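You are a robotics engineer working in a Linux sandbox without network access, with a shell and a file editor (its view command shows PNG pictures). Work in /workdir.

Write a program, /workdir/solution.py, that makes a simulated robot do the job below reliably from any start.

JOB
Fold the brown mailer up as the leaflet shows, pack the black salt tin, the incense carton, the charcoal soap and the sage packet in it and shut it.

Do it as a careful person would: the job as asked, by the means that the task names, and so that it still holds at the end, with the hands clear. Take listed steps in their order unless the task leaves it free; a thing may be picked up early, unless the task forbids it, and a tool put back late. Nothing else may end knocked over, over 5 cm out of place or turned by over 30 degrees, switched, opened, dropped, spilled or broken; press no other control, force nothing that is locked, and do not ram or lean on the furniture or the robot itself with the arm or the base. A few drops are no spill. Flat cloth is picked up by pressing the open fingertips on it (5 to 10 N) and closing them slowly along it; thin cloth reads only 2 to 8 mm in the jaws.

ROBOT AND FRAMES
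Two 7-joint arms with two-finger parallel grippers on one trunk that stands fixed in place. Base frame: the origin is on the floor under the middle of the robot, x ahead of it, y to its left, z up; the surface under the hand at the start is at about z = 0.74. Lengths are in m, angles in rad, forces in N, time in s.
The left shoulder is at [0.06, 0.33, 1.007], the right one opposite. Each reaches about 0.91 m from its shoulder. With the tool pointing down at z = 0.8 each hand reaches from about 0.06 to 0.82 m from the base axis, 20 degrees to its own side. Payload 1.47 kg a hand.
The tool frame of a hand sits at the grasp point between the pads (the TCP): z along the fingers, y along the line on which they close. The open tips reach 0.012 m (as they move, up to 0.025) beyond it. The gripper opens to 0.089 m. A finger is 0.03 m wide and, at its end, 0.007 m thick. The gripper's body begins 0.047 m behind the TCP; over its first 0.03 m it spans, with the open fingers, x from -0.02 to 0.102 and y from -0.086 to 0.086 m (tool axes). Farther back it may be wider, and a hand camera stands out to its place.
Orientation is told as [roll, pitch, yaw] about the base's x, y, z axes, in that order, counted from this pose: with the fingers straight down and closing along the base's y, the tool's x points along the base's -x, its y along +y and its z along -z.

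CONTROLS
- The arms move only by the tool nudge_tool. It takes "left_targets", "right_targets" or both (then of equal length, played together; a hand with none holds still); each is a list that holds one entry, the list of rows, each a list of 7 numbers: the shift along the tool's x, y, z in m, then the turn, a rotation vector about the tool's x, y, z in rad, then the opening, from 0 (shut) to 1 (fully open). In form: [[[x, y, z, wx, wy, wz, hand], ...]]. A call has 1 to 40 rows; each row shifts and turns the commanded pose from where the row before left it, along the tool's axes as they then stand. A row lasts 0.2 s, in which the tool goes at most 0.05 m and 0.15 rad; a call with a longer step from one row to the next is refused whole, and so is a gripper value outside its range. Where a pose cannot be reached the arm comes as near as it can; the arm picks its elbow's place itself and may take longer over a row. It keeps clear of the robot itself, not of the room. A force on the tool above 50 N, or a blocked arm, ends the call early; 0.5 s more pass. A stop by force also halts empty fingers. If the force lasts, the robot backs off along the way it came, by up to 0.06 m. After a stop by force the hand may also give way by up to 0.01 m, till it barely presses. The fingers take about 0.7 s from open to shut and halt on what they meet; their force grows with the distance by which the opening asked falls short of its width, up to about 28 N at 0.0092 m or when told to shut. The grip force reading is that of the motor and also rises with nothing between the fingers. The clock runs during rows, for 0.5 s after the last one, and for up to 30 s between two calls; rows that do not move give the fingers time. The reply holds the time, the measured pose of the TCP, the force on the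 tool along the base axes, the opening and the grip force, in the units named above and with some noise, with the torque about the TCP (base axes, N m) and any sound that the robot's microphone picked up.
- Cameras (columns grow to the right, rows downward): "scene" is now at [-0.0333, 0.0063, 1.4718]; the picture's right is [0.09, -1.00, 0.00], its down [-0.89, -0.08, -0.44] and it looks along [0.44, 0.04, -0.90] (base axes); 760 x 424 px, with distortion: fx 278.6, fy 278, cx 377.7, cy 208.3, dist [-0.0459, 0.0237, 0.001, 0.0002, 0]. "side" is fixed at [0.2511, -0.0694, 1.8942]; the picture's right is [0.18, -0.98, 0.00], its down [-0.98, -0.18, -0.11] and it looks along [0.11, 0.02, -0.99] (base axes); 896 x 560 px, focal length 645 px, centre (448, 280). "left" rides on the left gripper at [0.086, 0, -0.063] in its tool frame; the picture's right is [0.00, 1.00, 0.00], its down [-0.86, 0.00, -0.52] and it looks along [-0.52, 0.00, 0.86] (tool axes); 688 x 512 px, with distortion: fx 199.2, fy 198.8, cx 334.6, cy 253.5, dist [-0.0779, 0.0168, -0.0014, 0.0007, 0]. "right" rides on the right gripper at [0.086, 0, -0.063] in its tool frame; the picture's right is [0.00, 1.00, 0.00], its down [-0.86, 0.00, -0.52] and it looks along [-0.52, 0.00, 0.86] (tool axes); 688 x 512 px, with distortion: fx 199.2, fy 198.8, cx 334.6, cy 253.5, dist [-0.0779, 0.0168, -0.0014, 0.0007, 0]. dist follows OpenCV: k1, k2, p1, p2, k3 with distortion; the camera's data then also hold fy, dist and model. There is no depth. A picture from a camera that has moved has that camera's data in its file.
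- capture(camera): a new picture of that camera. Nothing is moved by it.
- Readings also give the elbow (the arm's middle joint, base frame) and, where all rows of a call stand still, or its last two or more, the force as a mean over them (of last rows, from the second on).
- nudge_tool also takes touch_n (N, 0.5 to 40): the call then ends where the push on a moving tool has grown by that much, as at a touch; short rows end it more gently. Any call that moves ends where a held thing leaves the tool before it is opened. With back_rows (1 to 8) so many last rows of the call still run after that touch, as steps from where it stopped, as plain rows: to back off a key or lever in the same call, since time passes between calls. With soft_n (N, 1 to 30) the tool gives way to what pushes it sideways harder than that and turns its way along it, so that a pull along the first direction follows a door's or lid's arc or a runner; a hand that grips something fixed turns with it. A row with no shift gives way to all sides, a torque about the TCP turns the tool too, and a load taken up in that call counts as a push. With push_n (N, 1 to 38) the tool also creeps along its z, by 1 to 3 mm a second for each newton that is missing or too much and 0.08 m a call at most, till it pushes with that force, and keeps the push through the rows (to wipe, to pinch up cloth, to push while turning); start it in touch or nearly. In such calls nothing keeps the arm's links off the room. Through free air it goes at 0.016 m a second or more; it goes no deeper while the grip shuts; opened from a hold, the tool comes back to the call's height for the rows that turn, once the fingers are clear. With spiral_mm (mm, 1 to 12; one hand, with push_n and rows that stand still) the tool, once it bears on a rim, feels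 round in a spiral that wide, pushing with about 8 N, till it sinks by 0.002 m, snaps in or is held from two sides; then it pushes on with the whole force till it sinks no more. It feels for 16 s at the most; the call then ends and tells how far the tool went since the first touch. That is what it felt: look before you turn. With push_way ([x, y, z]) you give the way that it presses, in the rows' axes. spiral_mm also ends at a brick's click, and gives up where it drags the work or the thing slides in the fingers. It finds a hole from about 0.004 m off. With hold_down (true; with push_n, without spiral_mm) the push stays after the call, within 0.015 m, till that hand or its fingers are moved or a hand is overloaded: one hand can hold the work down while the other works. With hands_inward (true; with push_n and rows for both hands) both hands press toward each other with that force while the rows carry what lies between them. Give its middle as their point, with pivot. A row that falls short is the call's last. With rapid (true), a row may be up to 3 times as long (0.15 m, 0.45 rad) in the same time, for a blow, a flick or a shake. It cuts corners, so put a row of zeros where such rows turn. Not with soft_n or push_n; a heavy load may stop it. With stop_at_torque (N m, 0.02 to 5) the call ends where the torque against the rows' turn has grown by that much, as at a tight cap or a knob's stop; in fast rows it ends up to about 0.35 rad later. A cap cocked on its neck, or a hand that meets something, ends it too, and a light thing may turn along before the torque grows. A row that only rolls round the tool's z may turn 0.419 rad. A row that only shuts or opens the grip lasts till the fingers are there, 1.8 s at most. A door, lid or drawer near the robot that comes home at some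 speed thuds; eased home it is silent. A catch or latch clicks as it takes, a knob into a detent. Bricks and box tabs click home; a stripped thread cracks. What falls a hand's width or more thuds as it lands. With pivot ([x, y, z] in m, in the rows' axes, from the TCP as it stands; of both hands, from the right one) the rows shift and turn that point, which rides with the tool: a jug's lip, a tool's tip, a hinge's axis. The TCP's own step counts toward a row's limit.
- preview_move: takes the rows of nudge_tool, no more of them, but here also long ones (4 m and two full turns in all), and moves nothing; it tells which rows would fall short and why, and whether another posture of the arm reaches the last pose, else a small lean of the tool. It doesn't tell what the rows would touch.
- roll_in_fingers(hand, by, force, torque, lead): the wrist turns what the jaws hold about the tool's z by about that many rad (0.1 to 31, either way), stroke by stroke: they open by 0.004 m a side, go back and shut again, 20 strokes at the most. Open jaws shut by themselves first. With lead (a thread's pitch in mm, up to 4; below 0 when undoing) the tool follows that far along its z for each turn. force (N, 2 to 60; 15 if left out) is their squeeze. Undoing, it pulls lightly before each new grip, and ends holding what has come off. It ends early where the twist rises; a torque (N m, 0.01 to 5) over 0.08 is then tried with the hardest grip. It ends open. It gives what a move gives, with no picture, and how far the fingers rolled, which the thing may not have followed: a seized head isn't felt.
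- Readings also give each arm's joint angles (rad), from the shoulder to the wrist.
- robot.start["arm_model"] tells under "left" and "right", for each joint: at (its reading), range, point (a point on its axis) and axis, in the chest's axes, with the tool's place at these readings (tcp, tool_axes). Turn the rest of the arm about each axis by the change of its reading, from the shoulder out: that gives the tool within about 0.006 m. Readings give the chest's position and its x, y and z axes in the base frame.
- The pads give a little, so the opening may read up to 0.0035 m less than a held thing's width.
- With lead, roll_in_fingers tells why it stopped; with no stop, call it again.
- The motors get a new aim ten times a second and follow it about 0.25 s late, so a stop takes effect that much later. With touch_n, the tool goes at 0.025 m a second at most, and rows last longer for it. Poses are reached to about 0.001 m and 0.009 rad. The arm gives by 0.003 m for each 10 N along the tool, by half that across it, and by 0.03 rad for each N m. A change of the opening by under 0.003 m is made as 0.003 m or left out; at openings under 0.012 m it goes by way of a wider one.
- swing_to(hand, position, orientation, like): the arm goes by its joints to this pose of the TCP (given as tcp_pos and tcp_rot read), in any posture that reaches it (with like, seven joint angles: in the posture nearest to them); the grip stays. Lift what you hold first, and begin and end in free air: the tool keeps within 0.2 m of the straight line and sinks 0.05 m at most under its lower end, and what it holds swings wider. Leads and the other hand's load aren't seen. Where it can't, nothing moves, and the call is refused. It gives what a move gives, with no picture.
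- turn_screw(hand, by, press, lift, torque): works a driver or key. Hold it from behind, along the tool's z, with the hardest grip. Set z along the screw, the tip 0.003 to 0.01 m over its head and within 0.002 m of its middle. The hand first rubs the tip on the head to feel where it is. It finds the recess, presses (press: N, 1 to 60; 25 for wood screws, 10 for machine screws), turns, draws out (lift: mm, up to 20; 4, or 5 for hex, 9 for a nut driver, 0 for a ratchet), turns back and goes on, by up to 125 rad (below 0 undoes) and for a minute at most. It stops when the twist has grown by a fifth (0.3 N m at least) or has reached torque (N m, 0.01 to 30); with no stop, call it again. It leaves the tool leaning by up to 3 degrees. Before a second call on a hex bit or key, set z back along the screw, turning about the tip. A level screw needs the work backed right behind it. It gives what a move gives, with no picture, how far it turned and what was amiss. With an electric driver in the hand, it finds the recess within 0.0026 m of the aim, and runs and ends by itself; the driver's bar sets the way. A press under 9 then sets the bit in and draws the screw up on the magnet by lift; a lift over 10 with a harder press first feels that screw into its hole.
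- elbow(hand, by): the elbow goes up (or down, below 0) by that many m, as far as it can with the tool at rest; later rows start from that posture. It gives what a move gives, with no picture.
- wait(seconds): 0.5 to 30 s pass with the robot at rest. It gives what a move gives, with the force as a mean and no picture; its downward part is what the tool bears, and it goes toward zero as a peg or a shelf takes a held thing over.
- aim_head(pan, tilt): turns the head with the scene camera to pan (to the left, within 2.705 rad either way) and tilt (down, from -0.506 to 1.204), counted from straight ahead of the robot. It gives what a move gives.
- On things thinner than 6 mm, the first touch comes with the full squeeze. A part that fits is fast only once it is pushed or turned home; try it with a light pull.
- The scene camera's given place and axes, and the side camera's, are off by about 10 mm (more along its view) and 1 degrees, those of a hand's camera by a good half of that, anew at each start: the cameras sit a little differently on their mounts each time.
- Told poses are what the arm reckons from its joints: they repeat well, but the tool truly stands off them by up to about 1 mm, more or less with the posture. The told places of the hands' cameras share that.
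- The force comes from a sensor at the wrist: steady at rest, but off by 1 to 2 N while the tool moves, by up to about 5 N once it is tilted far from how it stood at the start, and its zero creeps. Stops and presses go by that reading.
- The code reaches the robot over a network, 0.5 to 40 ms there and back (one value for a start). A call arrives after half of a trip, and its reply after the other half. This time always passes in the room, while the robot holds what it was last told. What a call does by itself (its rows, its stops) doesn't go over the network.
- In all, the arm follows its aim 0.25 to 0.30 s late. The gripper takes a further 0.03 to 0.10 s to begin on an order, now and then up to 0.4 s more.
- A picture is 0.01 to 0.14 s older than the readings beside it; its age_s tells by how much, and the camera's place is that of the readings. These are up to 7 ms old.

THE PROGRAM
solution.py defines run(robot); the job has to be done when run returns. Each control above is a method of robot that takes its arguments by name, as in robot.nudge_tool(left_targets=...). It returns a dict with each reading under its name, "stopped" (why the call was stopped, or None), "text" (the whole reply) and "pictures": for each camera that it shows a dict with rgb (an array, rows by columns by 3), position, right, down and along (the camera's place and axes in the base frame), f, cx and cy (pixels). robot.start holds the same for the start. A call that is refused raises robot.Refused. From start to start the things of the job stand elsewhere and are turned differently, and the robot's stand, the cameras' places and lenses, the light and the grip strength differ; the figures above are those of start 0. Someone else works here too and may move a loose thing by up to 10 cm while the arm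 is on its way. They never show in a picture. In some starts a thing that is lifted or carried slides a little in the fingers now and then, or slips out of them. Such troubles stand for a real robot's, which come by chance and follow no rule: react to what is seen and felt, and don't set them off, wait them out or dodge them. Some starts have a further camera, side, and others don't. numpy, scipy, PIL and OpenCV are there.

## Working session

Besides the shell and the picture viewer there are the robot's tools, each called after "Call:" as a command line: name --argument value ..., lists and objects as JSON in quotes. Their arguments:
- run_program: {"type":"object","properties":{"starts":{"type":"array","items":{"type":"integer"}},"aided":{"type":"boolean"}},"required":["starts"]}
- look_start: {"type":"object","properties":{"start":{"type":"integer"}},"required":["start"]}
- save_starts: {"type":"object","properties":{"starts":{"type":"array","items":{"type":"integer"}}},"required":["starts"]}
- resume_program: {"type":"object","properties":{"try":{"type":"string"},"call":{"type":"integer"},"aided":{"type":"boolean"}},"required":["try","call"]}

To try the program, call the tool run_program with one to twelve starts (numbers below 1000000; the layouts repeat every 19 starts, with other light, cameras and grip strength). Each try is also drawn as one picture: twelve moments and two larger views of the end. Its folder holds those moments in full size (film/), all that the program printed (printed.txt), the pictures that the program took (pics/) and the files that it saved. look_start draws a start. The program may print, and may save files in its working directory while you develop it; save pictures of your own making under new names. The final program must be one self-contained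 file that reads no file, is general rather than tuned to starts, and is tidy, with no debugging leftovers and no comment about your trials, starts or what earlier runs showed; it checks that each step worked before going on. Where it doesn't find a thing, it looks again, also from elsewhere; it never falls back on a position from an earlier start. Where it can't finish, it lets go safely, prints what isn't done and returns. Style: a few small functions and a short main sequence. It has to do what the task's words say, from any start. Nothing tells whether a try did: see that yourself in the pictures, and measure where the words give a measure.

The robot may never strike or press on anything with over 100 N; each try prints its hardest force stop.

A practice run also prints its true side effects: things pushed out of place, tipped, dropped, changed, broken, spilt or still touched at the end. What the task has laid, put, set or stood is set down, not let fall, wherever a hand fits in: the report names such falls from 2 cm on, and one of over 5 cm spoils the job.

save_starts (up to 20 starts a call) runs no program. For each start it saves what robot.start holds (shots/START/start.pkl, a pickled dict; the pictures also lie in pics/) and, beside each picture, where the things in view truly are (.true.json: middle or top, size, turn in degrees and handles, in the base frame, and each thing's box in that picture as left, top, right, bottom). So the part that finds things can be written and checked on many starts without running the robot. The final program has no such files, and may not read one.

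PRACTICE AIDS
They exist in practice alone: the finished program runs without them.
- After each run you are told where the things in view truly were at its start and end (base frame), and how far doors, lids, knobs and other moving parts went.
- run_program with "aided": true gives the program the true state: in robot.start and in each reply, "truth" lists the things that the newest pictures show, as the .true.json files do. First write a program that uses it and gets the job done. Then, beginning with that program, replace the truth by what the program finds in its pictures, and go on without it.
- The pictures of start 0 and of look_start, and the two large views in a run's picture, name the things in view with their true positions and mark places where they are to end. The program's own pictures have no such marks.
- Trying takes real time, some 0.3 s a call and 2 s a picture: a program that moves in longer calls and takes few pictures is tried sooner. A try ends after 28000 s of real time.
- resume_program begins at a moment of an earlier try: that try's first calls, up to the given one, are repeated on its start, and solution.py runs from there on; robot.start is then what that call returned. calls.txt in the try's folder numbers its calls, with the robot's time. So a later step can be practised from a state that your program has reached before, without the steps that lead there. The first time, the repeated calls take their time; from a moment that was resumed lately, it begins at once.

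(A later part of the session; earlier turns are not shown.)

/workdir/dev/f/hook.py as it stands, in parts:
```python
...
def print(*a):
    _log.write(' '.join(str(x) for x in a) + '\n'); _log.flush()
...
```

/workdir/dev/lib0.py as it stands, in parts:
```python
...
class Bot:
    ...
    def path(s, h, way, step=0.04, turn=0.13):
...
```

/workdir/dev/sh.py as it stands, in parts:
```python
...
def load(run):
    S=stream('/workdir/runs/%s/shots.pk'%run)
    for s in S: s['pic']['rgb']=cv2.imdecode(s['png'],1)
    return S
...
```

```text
truly, at the start (base frame, m): brown mailer middle [0.391, 0.102, 0.741], turned -104.0 degrees; black salt tin middle [0.593, 0.294, 0.749], turned 17.0 degrees; brown mailer inside top [0.395, 0.101, 0.743], turned -104.0 degrees; incense carton middle [0.387, 0.527, 0.749], turned 156.0 degrees; charcoal soap middle [0.515, -0.257, 0.749], turned -79.0 degrees; sage packet middle [0.304, -0.19, 0.749], turned 1.0 degrees; brown mailer right back ear middle [0.448, -0.03, 0.741], turned to 0.0 degrees (shut 90.0, open 0.0); brown mailer left inner wall middle [0.437, 0.291, 0.741], turned to 0.0 degrees (shut 90.0, open 0.0); brown mailer right inner wall middle [0.346, -0.087, 0.741], turned to 0.0 degrees (shut 90.0, open 0.0); brown mailer right wall top middle [0.354, -0.053, 0.741], turned to 0.0 degrees (shut 90.0, open 0.0); brown mailer right lid wing middle [0.536, -0.041, 0.741], turned to 0.0 degrees (shut 90.0, open 0.0); brown mailer right outer wall middle [0.362, -0.019, 0.741], turned to -0.0 degrees (shut 90.0, open 0.0); brown mailer left wall top middle [0.429, 0.258, 0.741], turned to 0.0 degrees (shut 90.0, open 0.0); brown mailer left outer wall middle [0.42, 0.224, 0.741], turned to -0.0 degrees (shut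 90.0, open 0.0); brown mailer left back ear middle [0.502, 0.194, 0.741], turned to 0.0 degrees (shut 90.0, open 0.0); brown mailer back wall middle [0.477, 0.081, 0.741], turned to -0.0 degrees (shut 90.0, open 0.0)
truly, at the end (base frame, m): brown mailer middle [0.399, 0.088, 0.741], turned -92.0 degrees; black salt tin middle [0.416, 0.139, 0.753], turned -31.0 degrees; brown mailer inside top [0.403, 0.088, 0.743], turned -92.0 degrees; incense carton middle [0.413, 0.031, 0.752], turned 178.0 degrees; charcoal soap middle [0.416, 0.081, 0.752], turned -2.0 degrees; brown mailer right wall top middle [0.396, -0.002, 0.804], turned to 93.9 degrees (shut 90.0, open 0.0); brown mailer left wall top middle [0.401, 0.178, 0.804], turned to 93.0 degrees (shut 90.0, open 0.0); brown mailer right outer wall middle [0.396, -0.005, 0.773], turned to 89.6 degrees (shut 90.0, open 0.0); brown mailer left outer wall middle [0.401, 0.182, 0.773], turned to 89.6 degrees (shut 90.0, open 0.0); brown mailer right front ear middle [0.364, -0.001, 0.772], turned to 89.5 degrees (shut 90.0, open 0.0); brown mailer left front ear middle [0.369, 0.179, 0.772], turned to 89.5 degrees (shut 90.0, open 0.0); brown mailer right lid wing middle [0.397, 0.007, 0.779], turned to 90.9 degrees (shut 90.0, open 0.0); brown mailer right inner wall middle [0.396, 0.002, 0.773], turned to 85.5 degrees (shut 90.0, open 0.0); brown mailer left lid wing middle [0.402, 0.17, 0.779], turned to 90.7 degrees (shut 90.0, open 0.0); brown mailer left inner wall middle [0.401, 0.175, 0.773], turned to 86.3 degrees (shut 90.0, open 0.0); brown mailer right back ear middle [0.427, -0.003, 0.771], turned to 89.5 degrees (shut 90.0, open 0.0)
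truly, parts that move: brown mailer right back ear turns from 90 (shut) to 0 (open) degrees: 0 at the start, -1.5 to 133.3 on the way, 89.5 at the end; brown mailer left inner wall turns from 90 (shut) to 0 (open) degrees: 0 at the start, 0 to 101.5 on the way, 86.3 at the end; brown mailer right inner wall turns from 90 (shut) to 0 (open) degrees: 0 at the start, 0 to 101.5 on the way, 85.5 at the end; brown mailer right wall top turns from 90 (shut) to 0 (open) degrees: 0 at the start, -0.3 to 99.5 on the way, 93.9 at the end; brown mailer right lid wing turns from 90 (shut) to 0 (open) degrees: 0 at the start, -1.2 to 90.9 on the way, 90.9 at the end; brown mailer right outer wall turns from 90 (shut) to 0 (open) degrees: -0 at the start, -0 to 91.9 on the way, 89.6 at the end; brown mailer left wall top turns from 90 (shut) to 0 (open) degrees: 0 at the start, -0.2 to 98.3 on the way, 93 at the end; brown mailer left outer wall turns from 90 (shut) to 0 (open) degrees: -0 at the start, -0 to 91.2 on the way, 89.6 at the end

start 223: the program ran to its end; ended at 1344 s after 736 calls; force stops 0; side effects: none; picture: runs/122_start223/film.png
truly, at the start (base frame, m): brown mailer middle [0.483, 0.144, 0.741], turned -168.0 degrees; black salt tin middle [0.262, 0.178, 0.749], turned 31.0 degrees; brown mailer inside top [0.484, 0.14, 0.743], turned -168.0 degrees; incense carton middle [0.42, 0.324, 0.749], turned -134.0 degrees; charcoal soap middle [0.294, -0.34, 0.749], turned -160.0 degrees; sage packet middle [0.431, -0.434, 0.749], turned 169.0 degrees; brown mailer front wall middle [0.465, 0.23, 0.741], turned to 0.0 degrees (shut 90.0, open 0.0); brown mailer left front ear middle [0.577, 0.252, 0.741], turned to -0.0 degrees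 (shut 90.0, open 0.0); brown mailer right front ear middle [0.352, 0.205, 0.741], turned to -0.0 degrees (shut 90.0, open 0.0); brown mailer tuck flap middle [0.536, -0.108, 0.741], turned to -0.0 degrees (shut 90.0, open 0.0); brown mailer left outer wall middle [0.605, 0.17, 0.741], turned to -0.0 degrees (shut 90.0, open 0.0); brown mailer right outer wall middle [0.361, 0.118, 0.741], turned to -0.0 degrees (shut 90.0, open 0.0); brown mailer right lid wing middle [0.416, -0.049, 0.741], turned to 0.0 degrees (shut 90.0, open 0.0); brown mailer left wall top middle [0.639, 0.177, 0.741], turned to 0.0 degrees (shut 90.0, open 0.0); brown mailer right wall top middle [0.326, 0.111, 0.741], turned to 0.0 degrees (shut 90.0, open 0.0); brown mailer back wall middle [0.501, 0.058, 0.741], turned to -0.0 degrees (shut 90.0, open 0.0)
truly, at the end (base frame, m): brown mailer middle [0.383, 0.042, 0.741], turned -93.0 degrees; black salt tin middle [0.4, 0.09, 0.753], turned 22.0 degrees; brown mailer inside top [0.386, 0.041, 0.743], turned -93.0 degrees; incense carton middle [0.394, -0.018, 0.752], turned 178.0 degrees; charcoal soap middle [0.4, 0.033, 0.752], turned -4.0 degrees; sage packet middle [0.351, 0.043, 0.752], turned -94.0 degrees; brown mailer right wall top middle [0.378, -0.048, 0.804], turned to 93.1 degrees (shut 90.0, open 0.0); brown mailer left wall top middle [0.387, 0.132, 0.804], turned to 93.8 degrees (shut 90.0, open 0.0); brown mailer right outer wall middle [0.378, -0.052, 0.773], turned to 89.6 degrees (shut 90.0, open 0.0); brown mailer left outer wall middle [0.387, 0.135, 0.773], turned to 89.6 degrees (shut 90.0, open 0.0); brown mailer right front ear middle [0.346, -0.047, 0.772], turned to 89.5 degrees (shut 90.0, open 0.0); brown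 mailer left front ear middle [0.355, 0.133, 0.772], turned to 89.5 degrees (shut 90.0, open 0.0); brown mailer right lid wing middle [0.38, -0.041, 0.779], turned to 89.3 degrees (shut 90.0, open 0.0); brown mailer right inner wall middle [0.378, -0.045, 0.773], turned to 86.2 degrees (shut 90.0, open 0.0); brown mailer left lid wing middle [0.388, 0.123, 0.779], turned to 91.2 degrees (shut 90.0, open 0.0); brown mailer left inner wall middle [0.387, 0.128, 0.773], turned to 85.5 degrees (shut 90.0, open 0.0)
truly, parts that move: brown mailer front wall turns from 90 (shut) to 0 (open) degrees: 0 at the start, 0 to 140.7 on the way, 89.5 at the end; brown mailer left front ear turns from 90 (shut) to 0 (open) degrees: -0 at the start, -11.9 to 126.8 on the way, 89.5 at the end; brown mailer right front ear turns from 90 (shut) to 0 (open) degrees: -0 at the start, -11.9 to 125.3 on the way, 89.5 at the end; brown mailer tuck flap turns from 90 (shut) to 0 (open) degrees: -0 at the start, -0 to 107.4 on the way, 88.1 at the end; brown mailer left outer wall turns from 90 (shut) to 0 (open) degrees: -0 at the start, -0 to 91.3 on the way, 89.6 at the end; brown mailer right outer wall turns from 90 (shut) to 0 (open) degrees: -0 at the start, -0 to 91.2 on the way, 89.6 at the end; brown mailer right lid wing turns from 90 (shut) to 0 (open) degrees: 0 at the start, -0.7 to 89.4 on the way, 89.3 at the end; brown mailer left wall top turns from 90 (shut) to 0 (open) degrees: 0 at the start, -0.2 to 100 on the way, 93.8 at the end

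start 224: the program ran to its end; ended at 1229 s after 668 calls; force stops 0; side effects: none; picture: runs/122_start224/film.png
truly, at the start (base frame, m): brown mailer middle [0.456, 0.096, 0.741], turned -114.0 degrees; black salt tin middle [0.343, 0.309, 0.749], turned -28.0 degrees; brown mailer inside top [0.459, 0.094, 0.743], turned -114.0 degrees; incense carton middle [0.454, 0.364, 0.749], turned -81.0 degrees; charcoal soap middle [0.43, -0.241, 0.749], turned 153.0 degrees; sage packet middle [0.34, -0.3, 0.749], turned 46.0 degrees; brown mailer right back ear middle [0.487, -0.045, 0.741], turned to 0.0 degrees (shut 90.0, open 0.0); brown mailer right inner wall middle [0.375, -0.081, 0.741], turned to 0.0 degrees (shut 90.0, open 0.0); brown mailer right wall top middle [0.39, -0.05, 0.741], turned to 0.0 degrees (shut 90.0, open 0.0); brown mailer right outer wall middle [0.404, -0.018, 0.741], turned to -0.0 degrees (shut 90.0, open 0.0); brown mailer right lid wing middle [0.571, -0.073, 0.741], turned to 0.0 degrees (shut 90.0, open 0.0); brown mailer left front ear middle [0.425, 0.236, 0.741], turned to -0.0 degrees (shut 90.0, open 0.0); brown mailer front wall middle [0.376, 0.132, 0.741], turned to 0.0 degrees (shut 90.0, open 0.0); brown mailer left outer wall middle [0.508, 0.21, 0.741], turned to -0.0 degrees (shut 90.0, open 0.0); brown mailer right front ear middle [0.329, 0.027, 0.741], turned to -0.0 degrees (shut 90.0, open 0.0); brown mailer back wall middle [0.536, 0.059, 0.741], turned to -0.0 degrees (shut 90.0, open 0.0)
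truly, at the end (base frame, m): brown mailer middle [0.383, 0.035, 0.741], turned -91.0 degrees; black salt tin middle [0.398, 0.087, 0.753], turned -49.0 degrees; brown mailer inside top [0.387, 0.035, 0.743], turned -91.0 degrees; incense carton middle [0.398, -0.021, 0.752], turned 179.0 degrees; charcoal soap middle [0.402, 0.027, 0.752], turned 179.0 degrees; sage packet middle [0.351, 0.036, 0.752], turned 89.0 degrees; brown mailer right wall top middle [0.381, -0.055, 0.804], turned to 93.1 degrees (shut 90.0, open 0.0); brown mailer left wall top middle [0.385, 0.125, 0.804], turned to 93.6 degrees (shut 90.0, open 0.0); brown mailer right outer wall middle [0.381, -0.058, 0.773], turned to 89.6 degrees (shut 90.0, open 0.0); brown mailer left outer wall middle [0.385, 0.129, 0.773], turned to 89.6 degrees (shut 90.0, open 0.0); brown mailer left front ear middle [0.353, 0.126, 0.772], turned to 89.5 degrees (shut 90.0, open 0.0); brown mailer right front ear middle [0.349, -0.054, 0.772], turned to 89.5 degrees (shut 90.0, open 0.0); brown mailer right lid wing middle [0.382, -0.047, 0.779], turned to 89.1 degrees (shut 90.0, open 0.0); brown mailer left lid wing middle [0.386, 0.118, 0.779], turned to 89.0 degrees (shut 90.0, open 0.0); brown mailer right inner wall middle [0.381, -0.051, 0.773], turned to 86.2 degrees (shut 90.0, open 0.0); brown mailer left inner wall middle [0.385, 0.122, 0.773], turned to 85.7 degrees (shut 90.0, open 0.0)
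truly, parts that move: brown mailer right back ear turns from 90 (shut) to 0 (open) degrees: 0 at the start, -1.7 to 132.5 on the way, 89.5 at the end; brown mailer right inner wall turns from 90 (shut) to 0 (open) degrees: 0 at the start, 0 to 103.2 on the way, 86.2 at the end; brown mailer right wall top turns from 90 (shut) to 0 (open) degrees: 0 at the start, -0.3 to 98.2 on the way, 93.1 at the end; brown mailer right outer wall turns from 90 (shut) to 0 (open) degrees: -0 at the start, -0 to 91.5 on the way, 89.6 at the end; brown mailer right lid wing turns from 90 (shut) to 0 (open) degrees: 0 at the start, -1.1 to 89.2 on the way, 89.1 at the end; brown mailer left front ear turns from 90 (shut) to 0 (open) degrees: -0 at the start, -8.6 to 130.1 on the way, 89.5 at the end; brown mailer front wall turns from 90 (shut) to 0 (open) degrees: 0 at the start, 0 to 139.1 on the way, 89.4 at the end; brown mailer left outer wall turns from 90 (shut) to 0 (open) degrees: -0 at the start, -0.1 to 91.1 on the way, 89.6 at the end

start 225: the program ran to its end; ended at 1320 s after 730 calls; force stops 0; side effects: none; picture: runs/122_start225/film.png
truly, at the start (base frame, m): brown mailer middle [0.579, 0.187, 0.741], turned -160.0 degrees; black salt tin middle [0.454, 0.414, 0.749], turned -171.0 degrees; brown mailer inside top [0.58, 0.183, 0.743], turned -160.0 degrees; incense carton middle [0.37, 0.506, 0.749], turned 110.0 degrees; charcoal soap middle [0.468, -0.153, 0.749], turned -139.0 degrees; sage packet middle [0.405, 0.0, 0.749], turned -148.0 degrees; brown mailer right lid wing middle [0.54, -0.014, 0.741], turned to 0.0 degrees (shut 90.0, open 0.0); brown mailer right back ear middle [0.501, 0.066, 0.741], turned to 0.0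 degrees (shut 90.0, open 0.0); brown mailer right inner wall middle [0.397, 0.12, 0.741], turned to 0.0 degrees (shut 90.0, open 0.0); brown mailer right wall top middle [0.429, 0.132, 0.741], turned to 0.0 degrees (shut 90.0, open 0.0); brown mailer right outer wall middle [0.462, 0.144, 0.741], turned to -0.0 degrees (shut 90.0, open 0.0); brown mailer lid middle [0.639, 0.023, 0.741], turned to -0.0 degrees (shut 90.0, open 0.0); brown mailer front wall middle [0.549, 0.269, 0.741], turned to 0.0 degrees (shut 90.0, open 0.0); brown mailer back wall middle [0.609, 0.104, 0.741], turned to -0.0 degrees (shut 90.0, open 0.0); brown mailer tuck flap middle [0.667, -0.055, 0.741], turned to -0.0 degrees (shut 90.0, open 0.0); brown mailer right front ear middle [0.441, 0.229, 0.741], turned to -0.0 degrees (shut 90.0, open 0.0)
truly, at the end (base frame, m): brown mailer middle [0.404, 0.074, 0.741], turned -91.0 degrees; black salt tin middle [0.421, 0.126, 0.753], turned 149.0 degrees; brown mailer inside top [0.408, 0.074, 0.743], turned -91.0 degrees; incense carton middle [0.418, 0.018, 0.752], turned -1.0 degrees; charcoal soap middle [0.422, 0.067, 0.752], turned 179.0 degrees; brown mailer right wall top middle [0.402, -0.016, 0.804], turned to 93.1 degrees (shut 90.0, open 0.0); brown mailer left wall top middle [0.406, 0.164, 0.804], turned to 93.1 degrees (shut 90.0, open 0.0); brown mailer right outer wall middle [0.402, -0.019, 0.773], turned to 89.6 degrees (shut 90.0, open 0.0); brown mailer left outer wall middle [0.406, 0.168, 0.773], turned to 89.6 degrees (shut 90.0, open 0.0); brown mailer right front ear middle [0.37, -0.015, 0.772], turned to 89.5 degrees (shut 90.0, open 0.0); brown mailer left front ear middle [0.374, 0.165, 0.772], turned to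 89.5 degrees (shut 90.0, open 0.0); brown mailer right lid wing middle [0.404, -0.008, 0.779], turned to 91.1 degrees (shut 90.0, open 0.0); brown mailer right inner wall middle [0.402, -0.012, 0.773], turned to 86.2 degrees (shut 90.0, open 0.0); brown mailer left lid wing middle [0.407, 0.156, 0.779], turned to 90.7 degrees (shut 90.0, open 0.0); brown mailer left inner wall middle [0.406, 0.16, 0.773], turned to 86.3 degrees (shut 90.0, open 0.0); brown mailer right back ear middle [0.433, -0.017, 0.771], turned to 89.5 degrees (shut 90.0, open 0.0)
truly, parts that move: brown mailer right lid wing turns from 90 (shut) to 0 (open) degrees: 0 at the start, -1.2 to 91.2 on the way, 91.1 at the end; brown mailer right back ear turns from 90 (shut) to 0 (open) degrees: 0 at the start, -1.6 to 135.1 on the way, 89.5 at the end; brown mailer right inner wall turns from 90 (shut) to 0 (open) degrees: 0 at the start, 0 to 102.8 on the way, 86.2 at the end; brown mailer right wall top turns from 90 (shut) to 0 (open) degrees: 0 at the start, -0.3 to 99 on the way, 93.1 at the end; brown mailer right outer wall turns from 90 (shut) to 0 (open) degrees: -0 at the start, -0 to 91.3 on the way, 89.6 at the end; brown mailer lid turns from 90 (shut) to 0 (open) degrees: -0 at the start, -2 to 91.5 on the way, 91.5 at the end; brown mailer front wall turns from 90 (shut) to 0 (open) degrees: 0 at the start, 0 to 139.4 on the way, 89.5 at the end; brown mailer back wall turns from 90 (shut) to 0 (open) degrees: -0 at the start, -0 to 91.2 on the way, 90.9 at the end
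```

```bash
cd /workdir; for d in runs/122_start*; do echo "$d: $(wc -c < $d/printed.txt) $(head -c 200 $d/printed.txt)"; done; cat dev/tile.py; for s in 219 221 222 225; do ls runs/122_start$s/pics | grep png | tail -22 | tr '\n' ' '; echo; done; cmp solution.py runs/122_start225/solution.py && echo same
```

```text
runs/122_start214: 0 
runs/122_start215: 0 
runs/122_start216: 0 
runs/122_start217: 0 
runs/122_start218: 0 
runs/122_start219: 0 
runs/122_start220: 0 
runs/122_start221: 0 
runs/122_start222: 0 
runs/122_start223: 0 
runs/122_start224: 0 
runs/122_start225: 0 
import sys, cv2, numpy as np, glob
ims=[]
for a in sys.argv[1:]:
    run, ns = a.split(':')
    for n in ns.split(','):
        f=glob.glob('/workdir/runs/%s/pics/%s_*.png'%(run,n))[0]; im=cv2.resize(cv2.imread(f),(516,384)); cv2.putText(im,run[-3:]+' '+f.split('/')[-1],(5,18),0,.6,(0,0,255),2); ims.append(im)
while len(ims)%3: ims.append(ims[0]*0)
cv2.imwrite('/workdir/tmp/v.png',np.vstack([np.hstack(ims[i:i+3]) for i in range(0,len(ims),3)]))
611_right.png 613_right.png 623_left.png 624_right.png 642_left.png 643_right.png 658_left.png 659_right.png 669_left.png 670_right.png 688_left.png 689_right.png 698_left.png 699_right.png 712_left.png 713_right.png 714_left.png 715_right.png 722_left.png 723_right.png 724_left.png 725_right.png 
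606_right.png 608_right.png 618_left.png 619_right.png 637_left.png 638_right.png 653_left.png 654_right.png 664_left.png 665_right.png 680_left.png 681_right.png 690_left.png 691_right.png 703_left.png 704_right.png 705_left.png 707_right.png 714_left.png 715_right.png 716_left.png 717_right.png 
617_right.png 619_right.png 628_left.png 629_right.png 648_left.png 649_right.png 663_left.png 664_right.png 675_left.png 676_right.png 690_left.png 691_right.png 700_left.png 701_right.png 714_left.png 715_right.png 716_left.png 717_right.png 724_left.png 725_right.png 726_left.png 727_right.png 
675_right.png 678_right.png 687_left.png 688_right.png 706_left.png 707_right.png 722_left.png 723_right.png 733_left.png 734_right.png 748_left.png 749_right.png 759_left.png 760_right.png 772_left.png 773_right.png 774_left.png 775_right.png 783_left.png 784_right.png 785_left.png 786_right.png 
same
```

```bash
cd /workdir && python3 dev/tile.py 122_start219:624,642,643 122_start221:619,637,638 122_start222:629,648,649 122_start225:688,706,707
```

```text
(no output)
```

View /workdir/tmp/v.png

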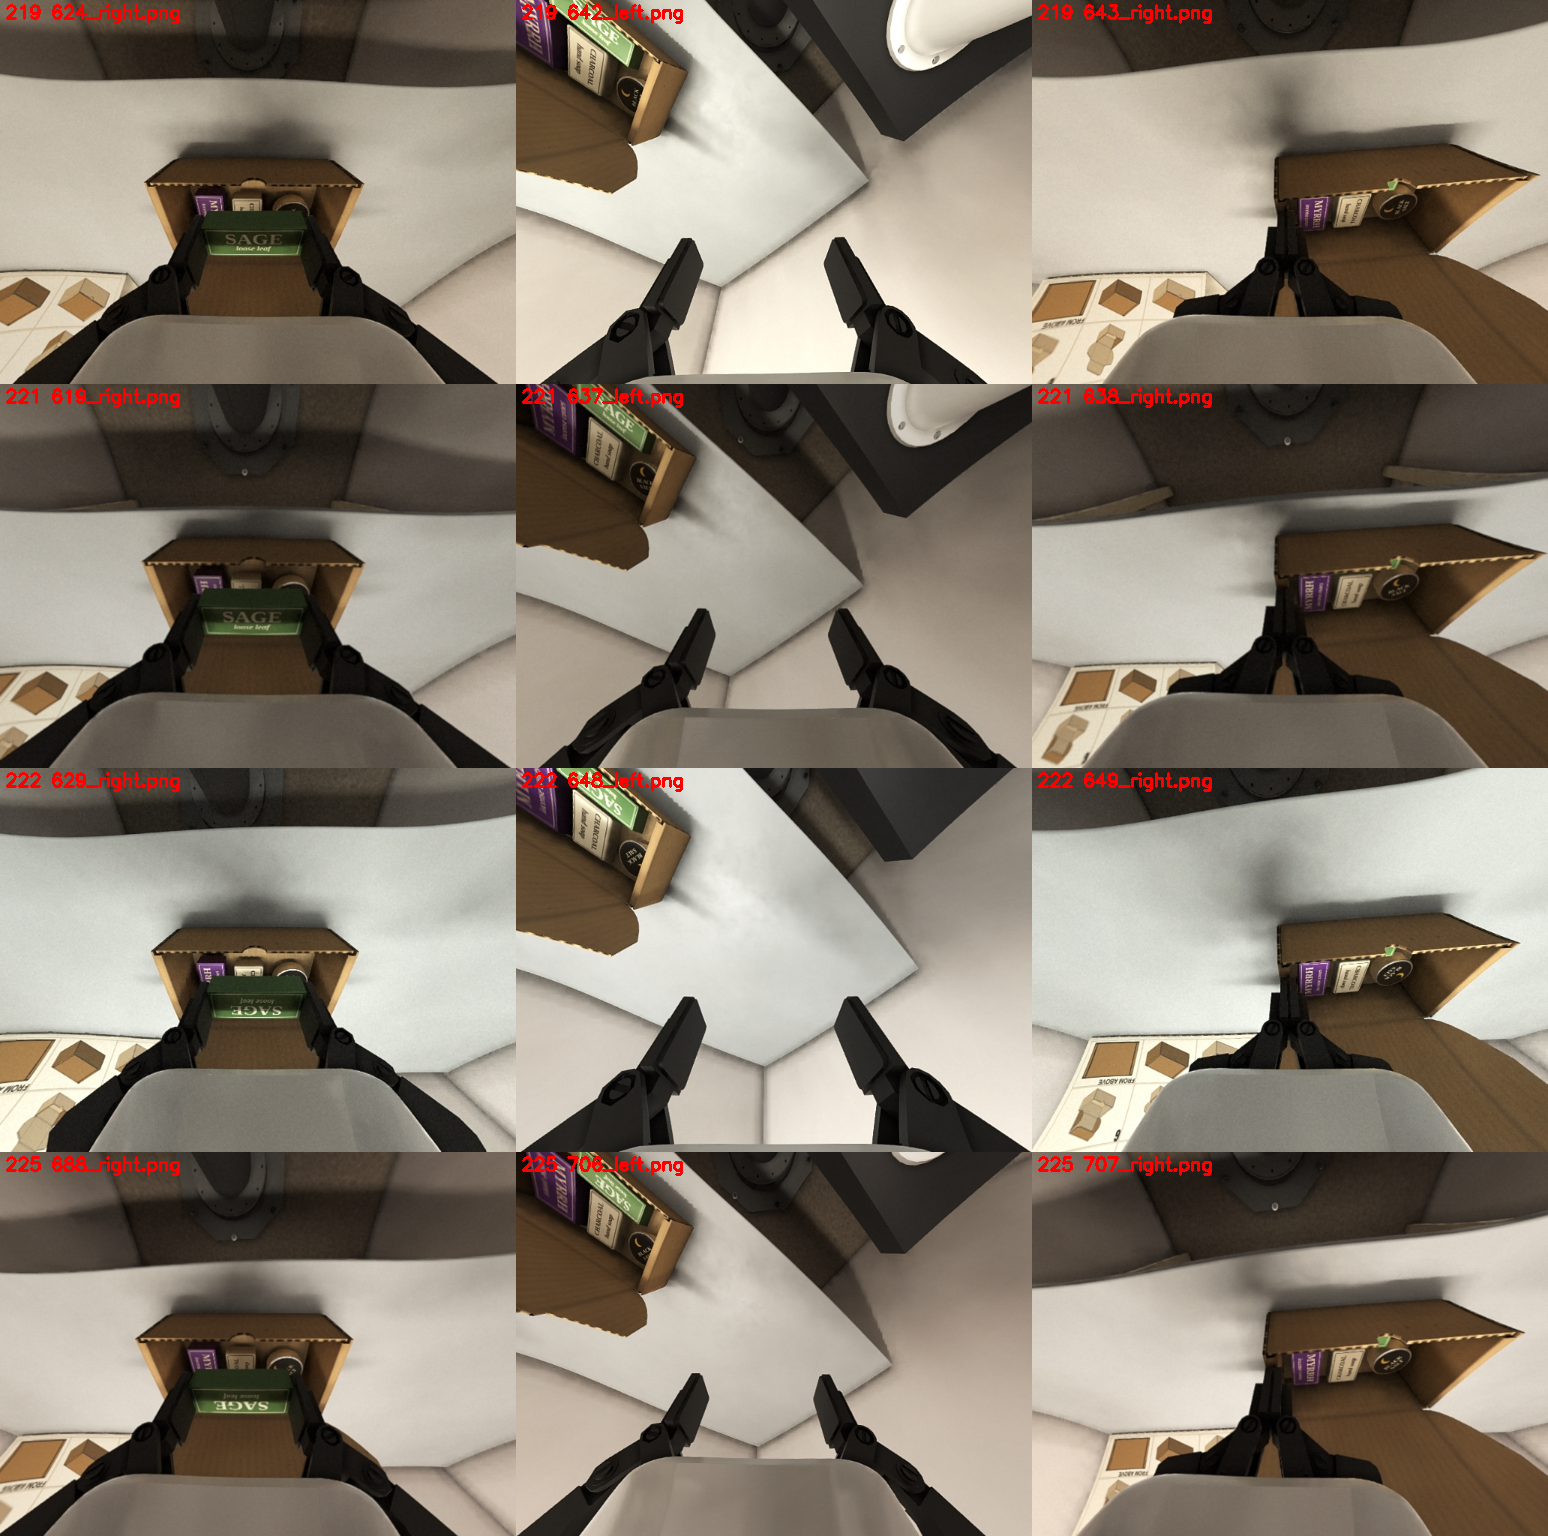

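```bash
cd /workdir && python3 - <<'E'
import glob,re,json,os
for d in sorted(glob.glob('runs/122_start*')):
    s=''.join({'swing_to':'s','capture':'c','nudge_tool':'n','wait':'w'}.get(l.split()[-1],'?') for l in open(d+'/calls.txt') if l[0].isdigit())
    sv=[(m.start(),m.group().count('cc')) for m in re.finditer(r'(?:(?:sn?){2}cc){4,}',s)]
    last=[p for p,k in sv if k==4][-1]
    hov=[m.start() for m in re.finditer(r'(?<!c)cn+c(?!c)',s)]
    print(d[-3:],'surveys',sv,'hovers before',sum(h<last for h in hov),'after',[h for h in hov if h>last],'lid presses',s.count('w'))
E
grep -nE "print|open\(|pickle|truth|STATE|start [0-9]|run [0-9]|TODO|debug" solution.py; awk 'length>150' solution.py | wc -l; python3 - <<'E'
import ast
src=open('/workdir/solution.py').read(); t=ast.parse(src)
import re
names=[n.name for n in ast.walk(t) if isinstance(n,(ast.FunctionDef,ast.ClassDef))]+[x.id for n in t.body if isinstance(n,ast.Assign) for tg in n.targets for x in ast.walk(tg) if isinstance(x,ast.Name)]
print('unused:',[n for n in set(names) if len(re.findall(r'\b%s\b'%n,src))<2])
E
head -14 solution.py
```

```text
214 surveys [(2, 4), (102, 4)] hovers before 3 after [445, 458, 463, 489, 515, 537] lid presses 1
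215 surveys [(2, 4), (78, 4)] hovers before 1 after [422, 448, 474, 496] lid presses 1
216 surveys [(5, 4), (141, 4)] hovers before 6 after [510, 536, 562, 584] lid presses 1
217 surveys [(2, 4), (116, 4)] hovers before 4 after [458, 484, 510, 532] lid presses 1
218 surveys [(2, 4), (82, 4)] hovers before 2 after [426, 452, 478, 500, 511, 516] lid presses 1
219 surveys [(2, 4), (133, 4)] hovers before 2 after [482, 508, 534, 556] lid presses 1
220 surveys [(2, 4), (119, 4)] hovers before 3 after [482, 508, 534, 556] lid presses 1
221 surveys [(2, 4), (98, 4)] hovers before 2 after [460, 486, 512, 525, 530, 552] lid presses 1
222 surveys [(2, 4), (145, 4)] hovers before 6 after [487, 513, 539, 561] lid presses 1
223 surveys [(6, 4), (181, 4)] hovers before 6 after [530, 556, 582, 595, 600, 622] lid presses 1
224 surveys [(2, 4), (139, 4)] hovers before 4 after [483, 509, 535, 557] lid presses 1
225 surveys [(2, 4), (163, 4)] hovers before 6 after [527, 553, 566, 571, 597, 619] lid presses 1
1428:        print(f'Stopped: {why}. Not done: {", ".join(left_to_do)}.')
3
unused: []
import re
from contextlib import suppress
from functools import cached_property, partial
from itertools import permutations

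import cv2
import numpy as np
from scipy.optimize import least_squares
from scipy.spatial import cKDTree
from scipy.spatial.transform import Rotation

HANDS = ('left', 'right')
SIDE = {'left': 1, 'right': -1}
OTHER = {'left': 'right', 'right': 'left'}
```

View /workdir/runs/122_start221/film.png

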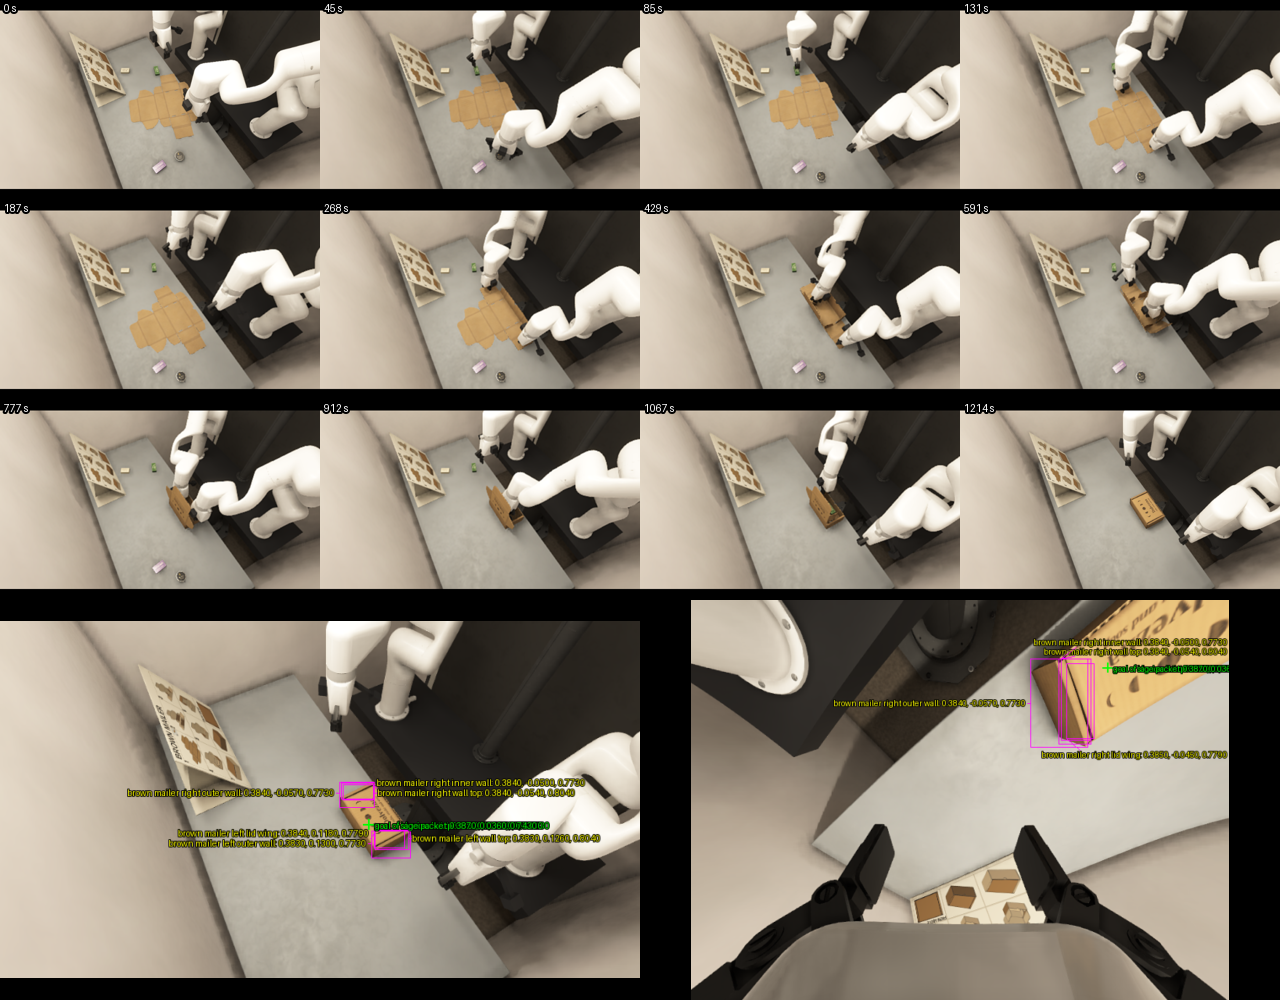

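```bash
cd /workdir && python3 - <<'E'
import glob,json,os,numpy as np,cv2
ims=[]
for st,hs in ((214,(445,458,463)),(218,(500,511,516)),(221,(512,525,530)),(223,(582,595,600)),(225,(553,566,571))):
    d='runs/122_start%d'%st
    L=[l.split() for l in open(d+'/calls.txt') if l[0].isdigit()]
    caps=[i for i,l in enumerate(L) if l[-1]=='capture']
    pics=sorted(p for p in glob.glob(d+'/pics/*.png') if not os.path.basename(p).startswith('000'))
    assert len(caps)==len(pics)
    print(st,''.join(l[-1][0] for l in L[hs[0]:hs[2]+8]),[l[1] for l in L[hs[0]+3:hs[1]]])
    for h in hs:
        p=pics[caps.index(h)+1]; j=json.load(open(p[:-3]+'json')); print('   ',os.path.basename(p),j['position'])
        im=cv2.resize(cv2.imread(p),(430,320)); cv2.putText(im,'%d %s'%(st,os.path.basename(p)),(5,18),0,.6,(0,0,255),2); ims.append(im)
cv2.imwrite('tmp/v.png',np.vstack([np.hstack(ims[i:i+3]) for i in range(0,len(ims),3)]))
E
```

```text
214 cncnnnnnnnnsscncnscncnnnnn ['790.2', '793.8', '794.8', '797.0', '799.9', '800.6', '801.5', '802.7', '804.1', '805.1']
    498_left.png [0.3166, 0.3969, 0.8807]
    512_left.png [0.2754, 0.2571, 0.8812]
    517_left.png [0.3001, 0.2681, 0.881]
218 cncnnnnnnnscncnscncnnnnn ['894.4', '898.1', '899.0', '901.0', '902.7', '904.2', '906.0', '906.7']
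    556_right.png [0.4311, -0.3173, 0.9051]
    567_right.png [0.4313, -0.3162, 0.9052]
    572_right.png [0.3515, -0.3137, 0.9052]
221 cncnnnnnnnnsscncnscncnnnnn ['930.1', '933.6', '934.8', '937.0', '938.5', '939.3', '940.1', '941.3', '942.8', '944.6']
    567_right.png [0.4966, -0.3805, 0.8911]
    580_right.png [0.4501, -0.3539, 0.8911]
    585_right.png [0.4826, -0.3837, 0.8908]
223 cncnnnnnnnnsscncnscncnnnnn ['1047.4', '1050.8', '1052.0', '1054.2', '1056.5', '1057.3', '1058.0', '1059.2', '1061.7', '1067.7']
    642_right.png [0.3953, -0.3022, 0.891]
    656_right.png [0.2749, -0.2856, 0.8904]
    661_right.png [0.4183, -0.1711, 0.8905]
225 cncnnnnnnnnsscncnscncnnnnn ['989.5', '993.0', '993.9', '995.9', '997.3', '998.0', '998.8', '1000.1', '1002.0', '1003.9']
    609_left.png [0.4056, 0.4045, 0.8939]
    623_left.png [0.3989, 0.3478, 0.8936]
    628_left.png [0.4017, 0.3958, 0.8931]
```

View /workdir/tmp/v.png

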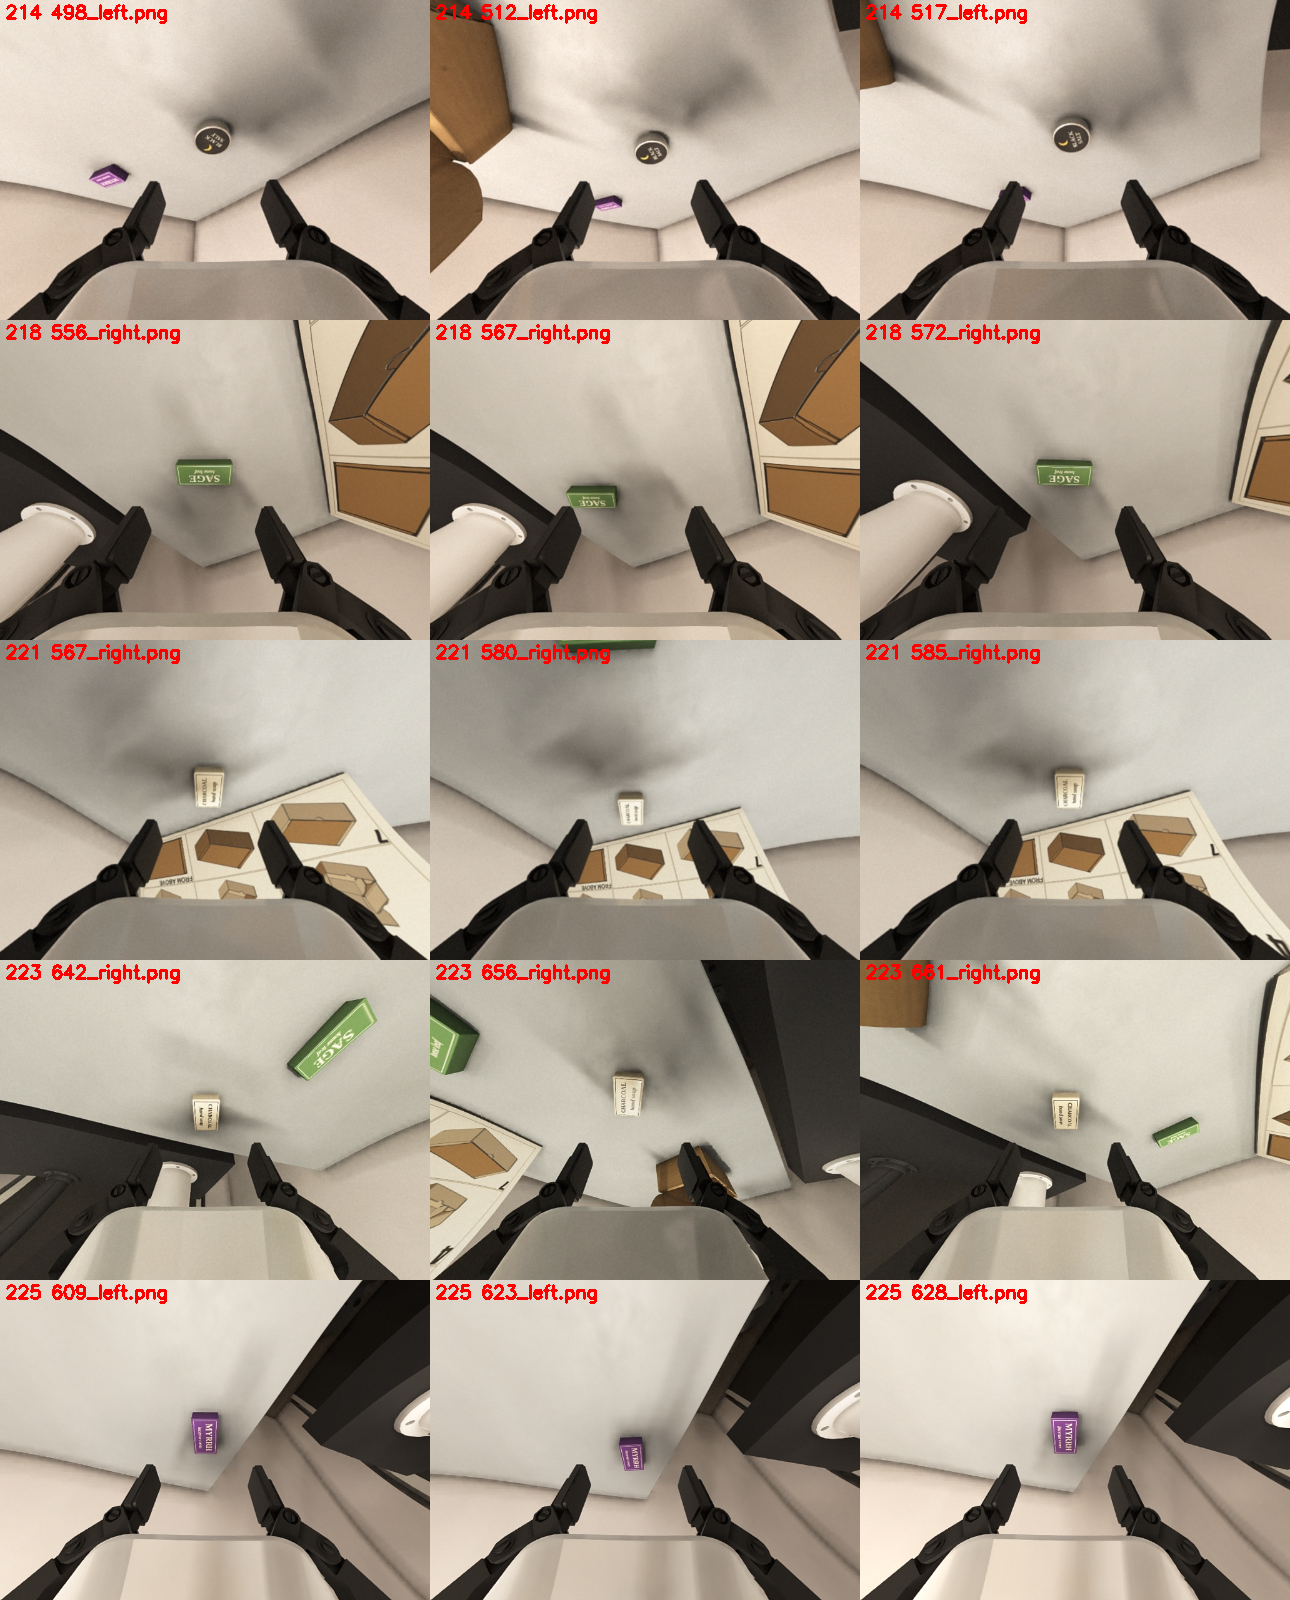

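```bash
cd /workdir && cmp solution.py dev/keep/solution_122.py && cmp solution.py runs/122_start214/solution.py && echo "final = tested version"
```

```text
final = tested version
```

```bash
cd /workdir && cmp solution.py dev/keep/solution_122.py && echo identical && python3 -c "import ast;ast.parse(open('solution.py').read());print('parses')" && wc -l solution.py && grep -nE "open\(|imwrite|pickle|truth|\.save\(" solution.py || true
```

```text
identical
parses
1428 solution.py
```

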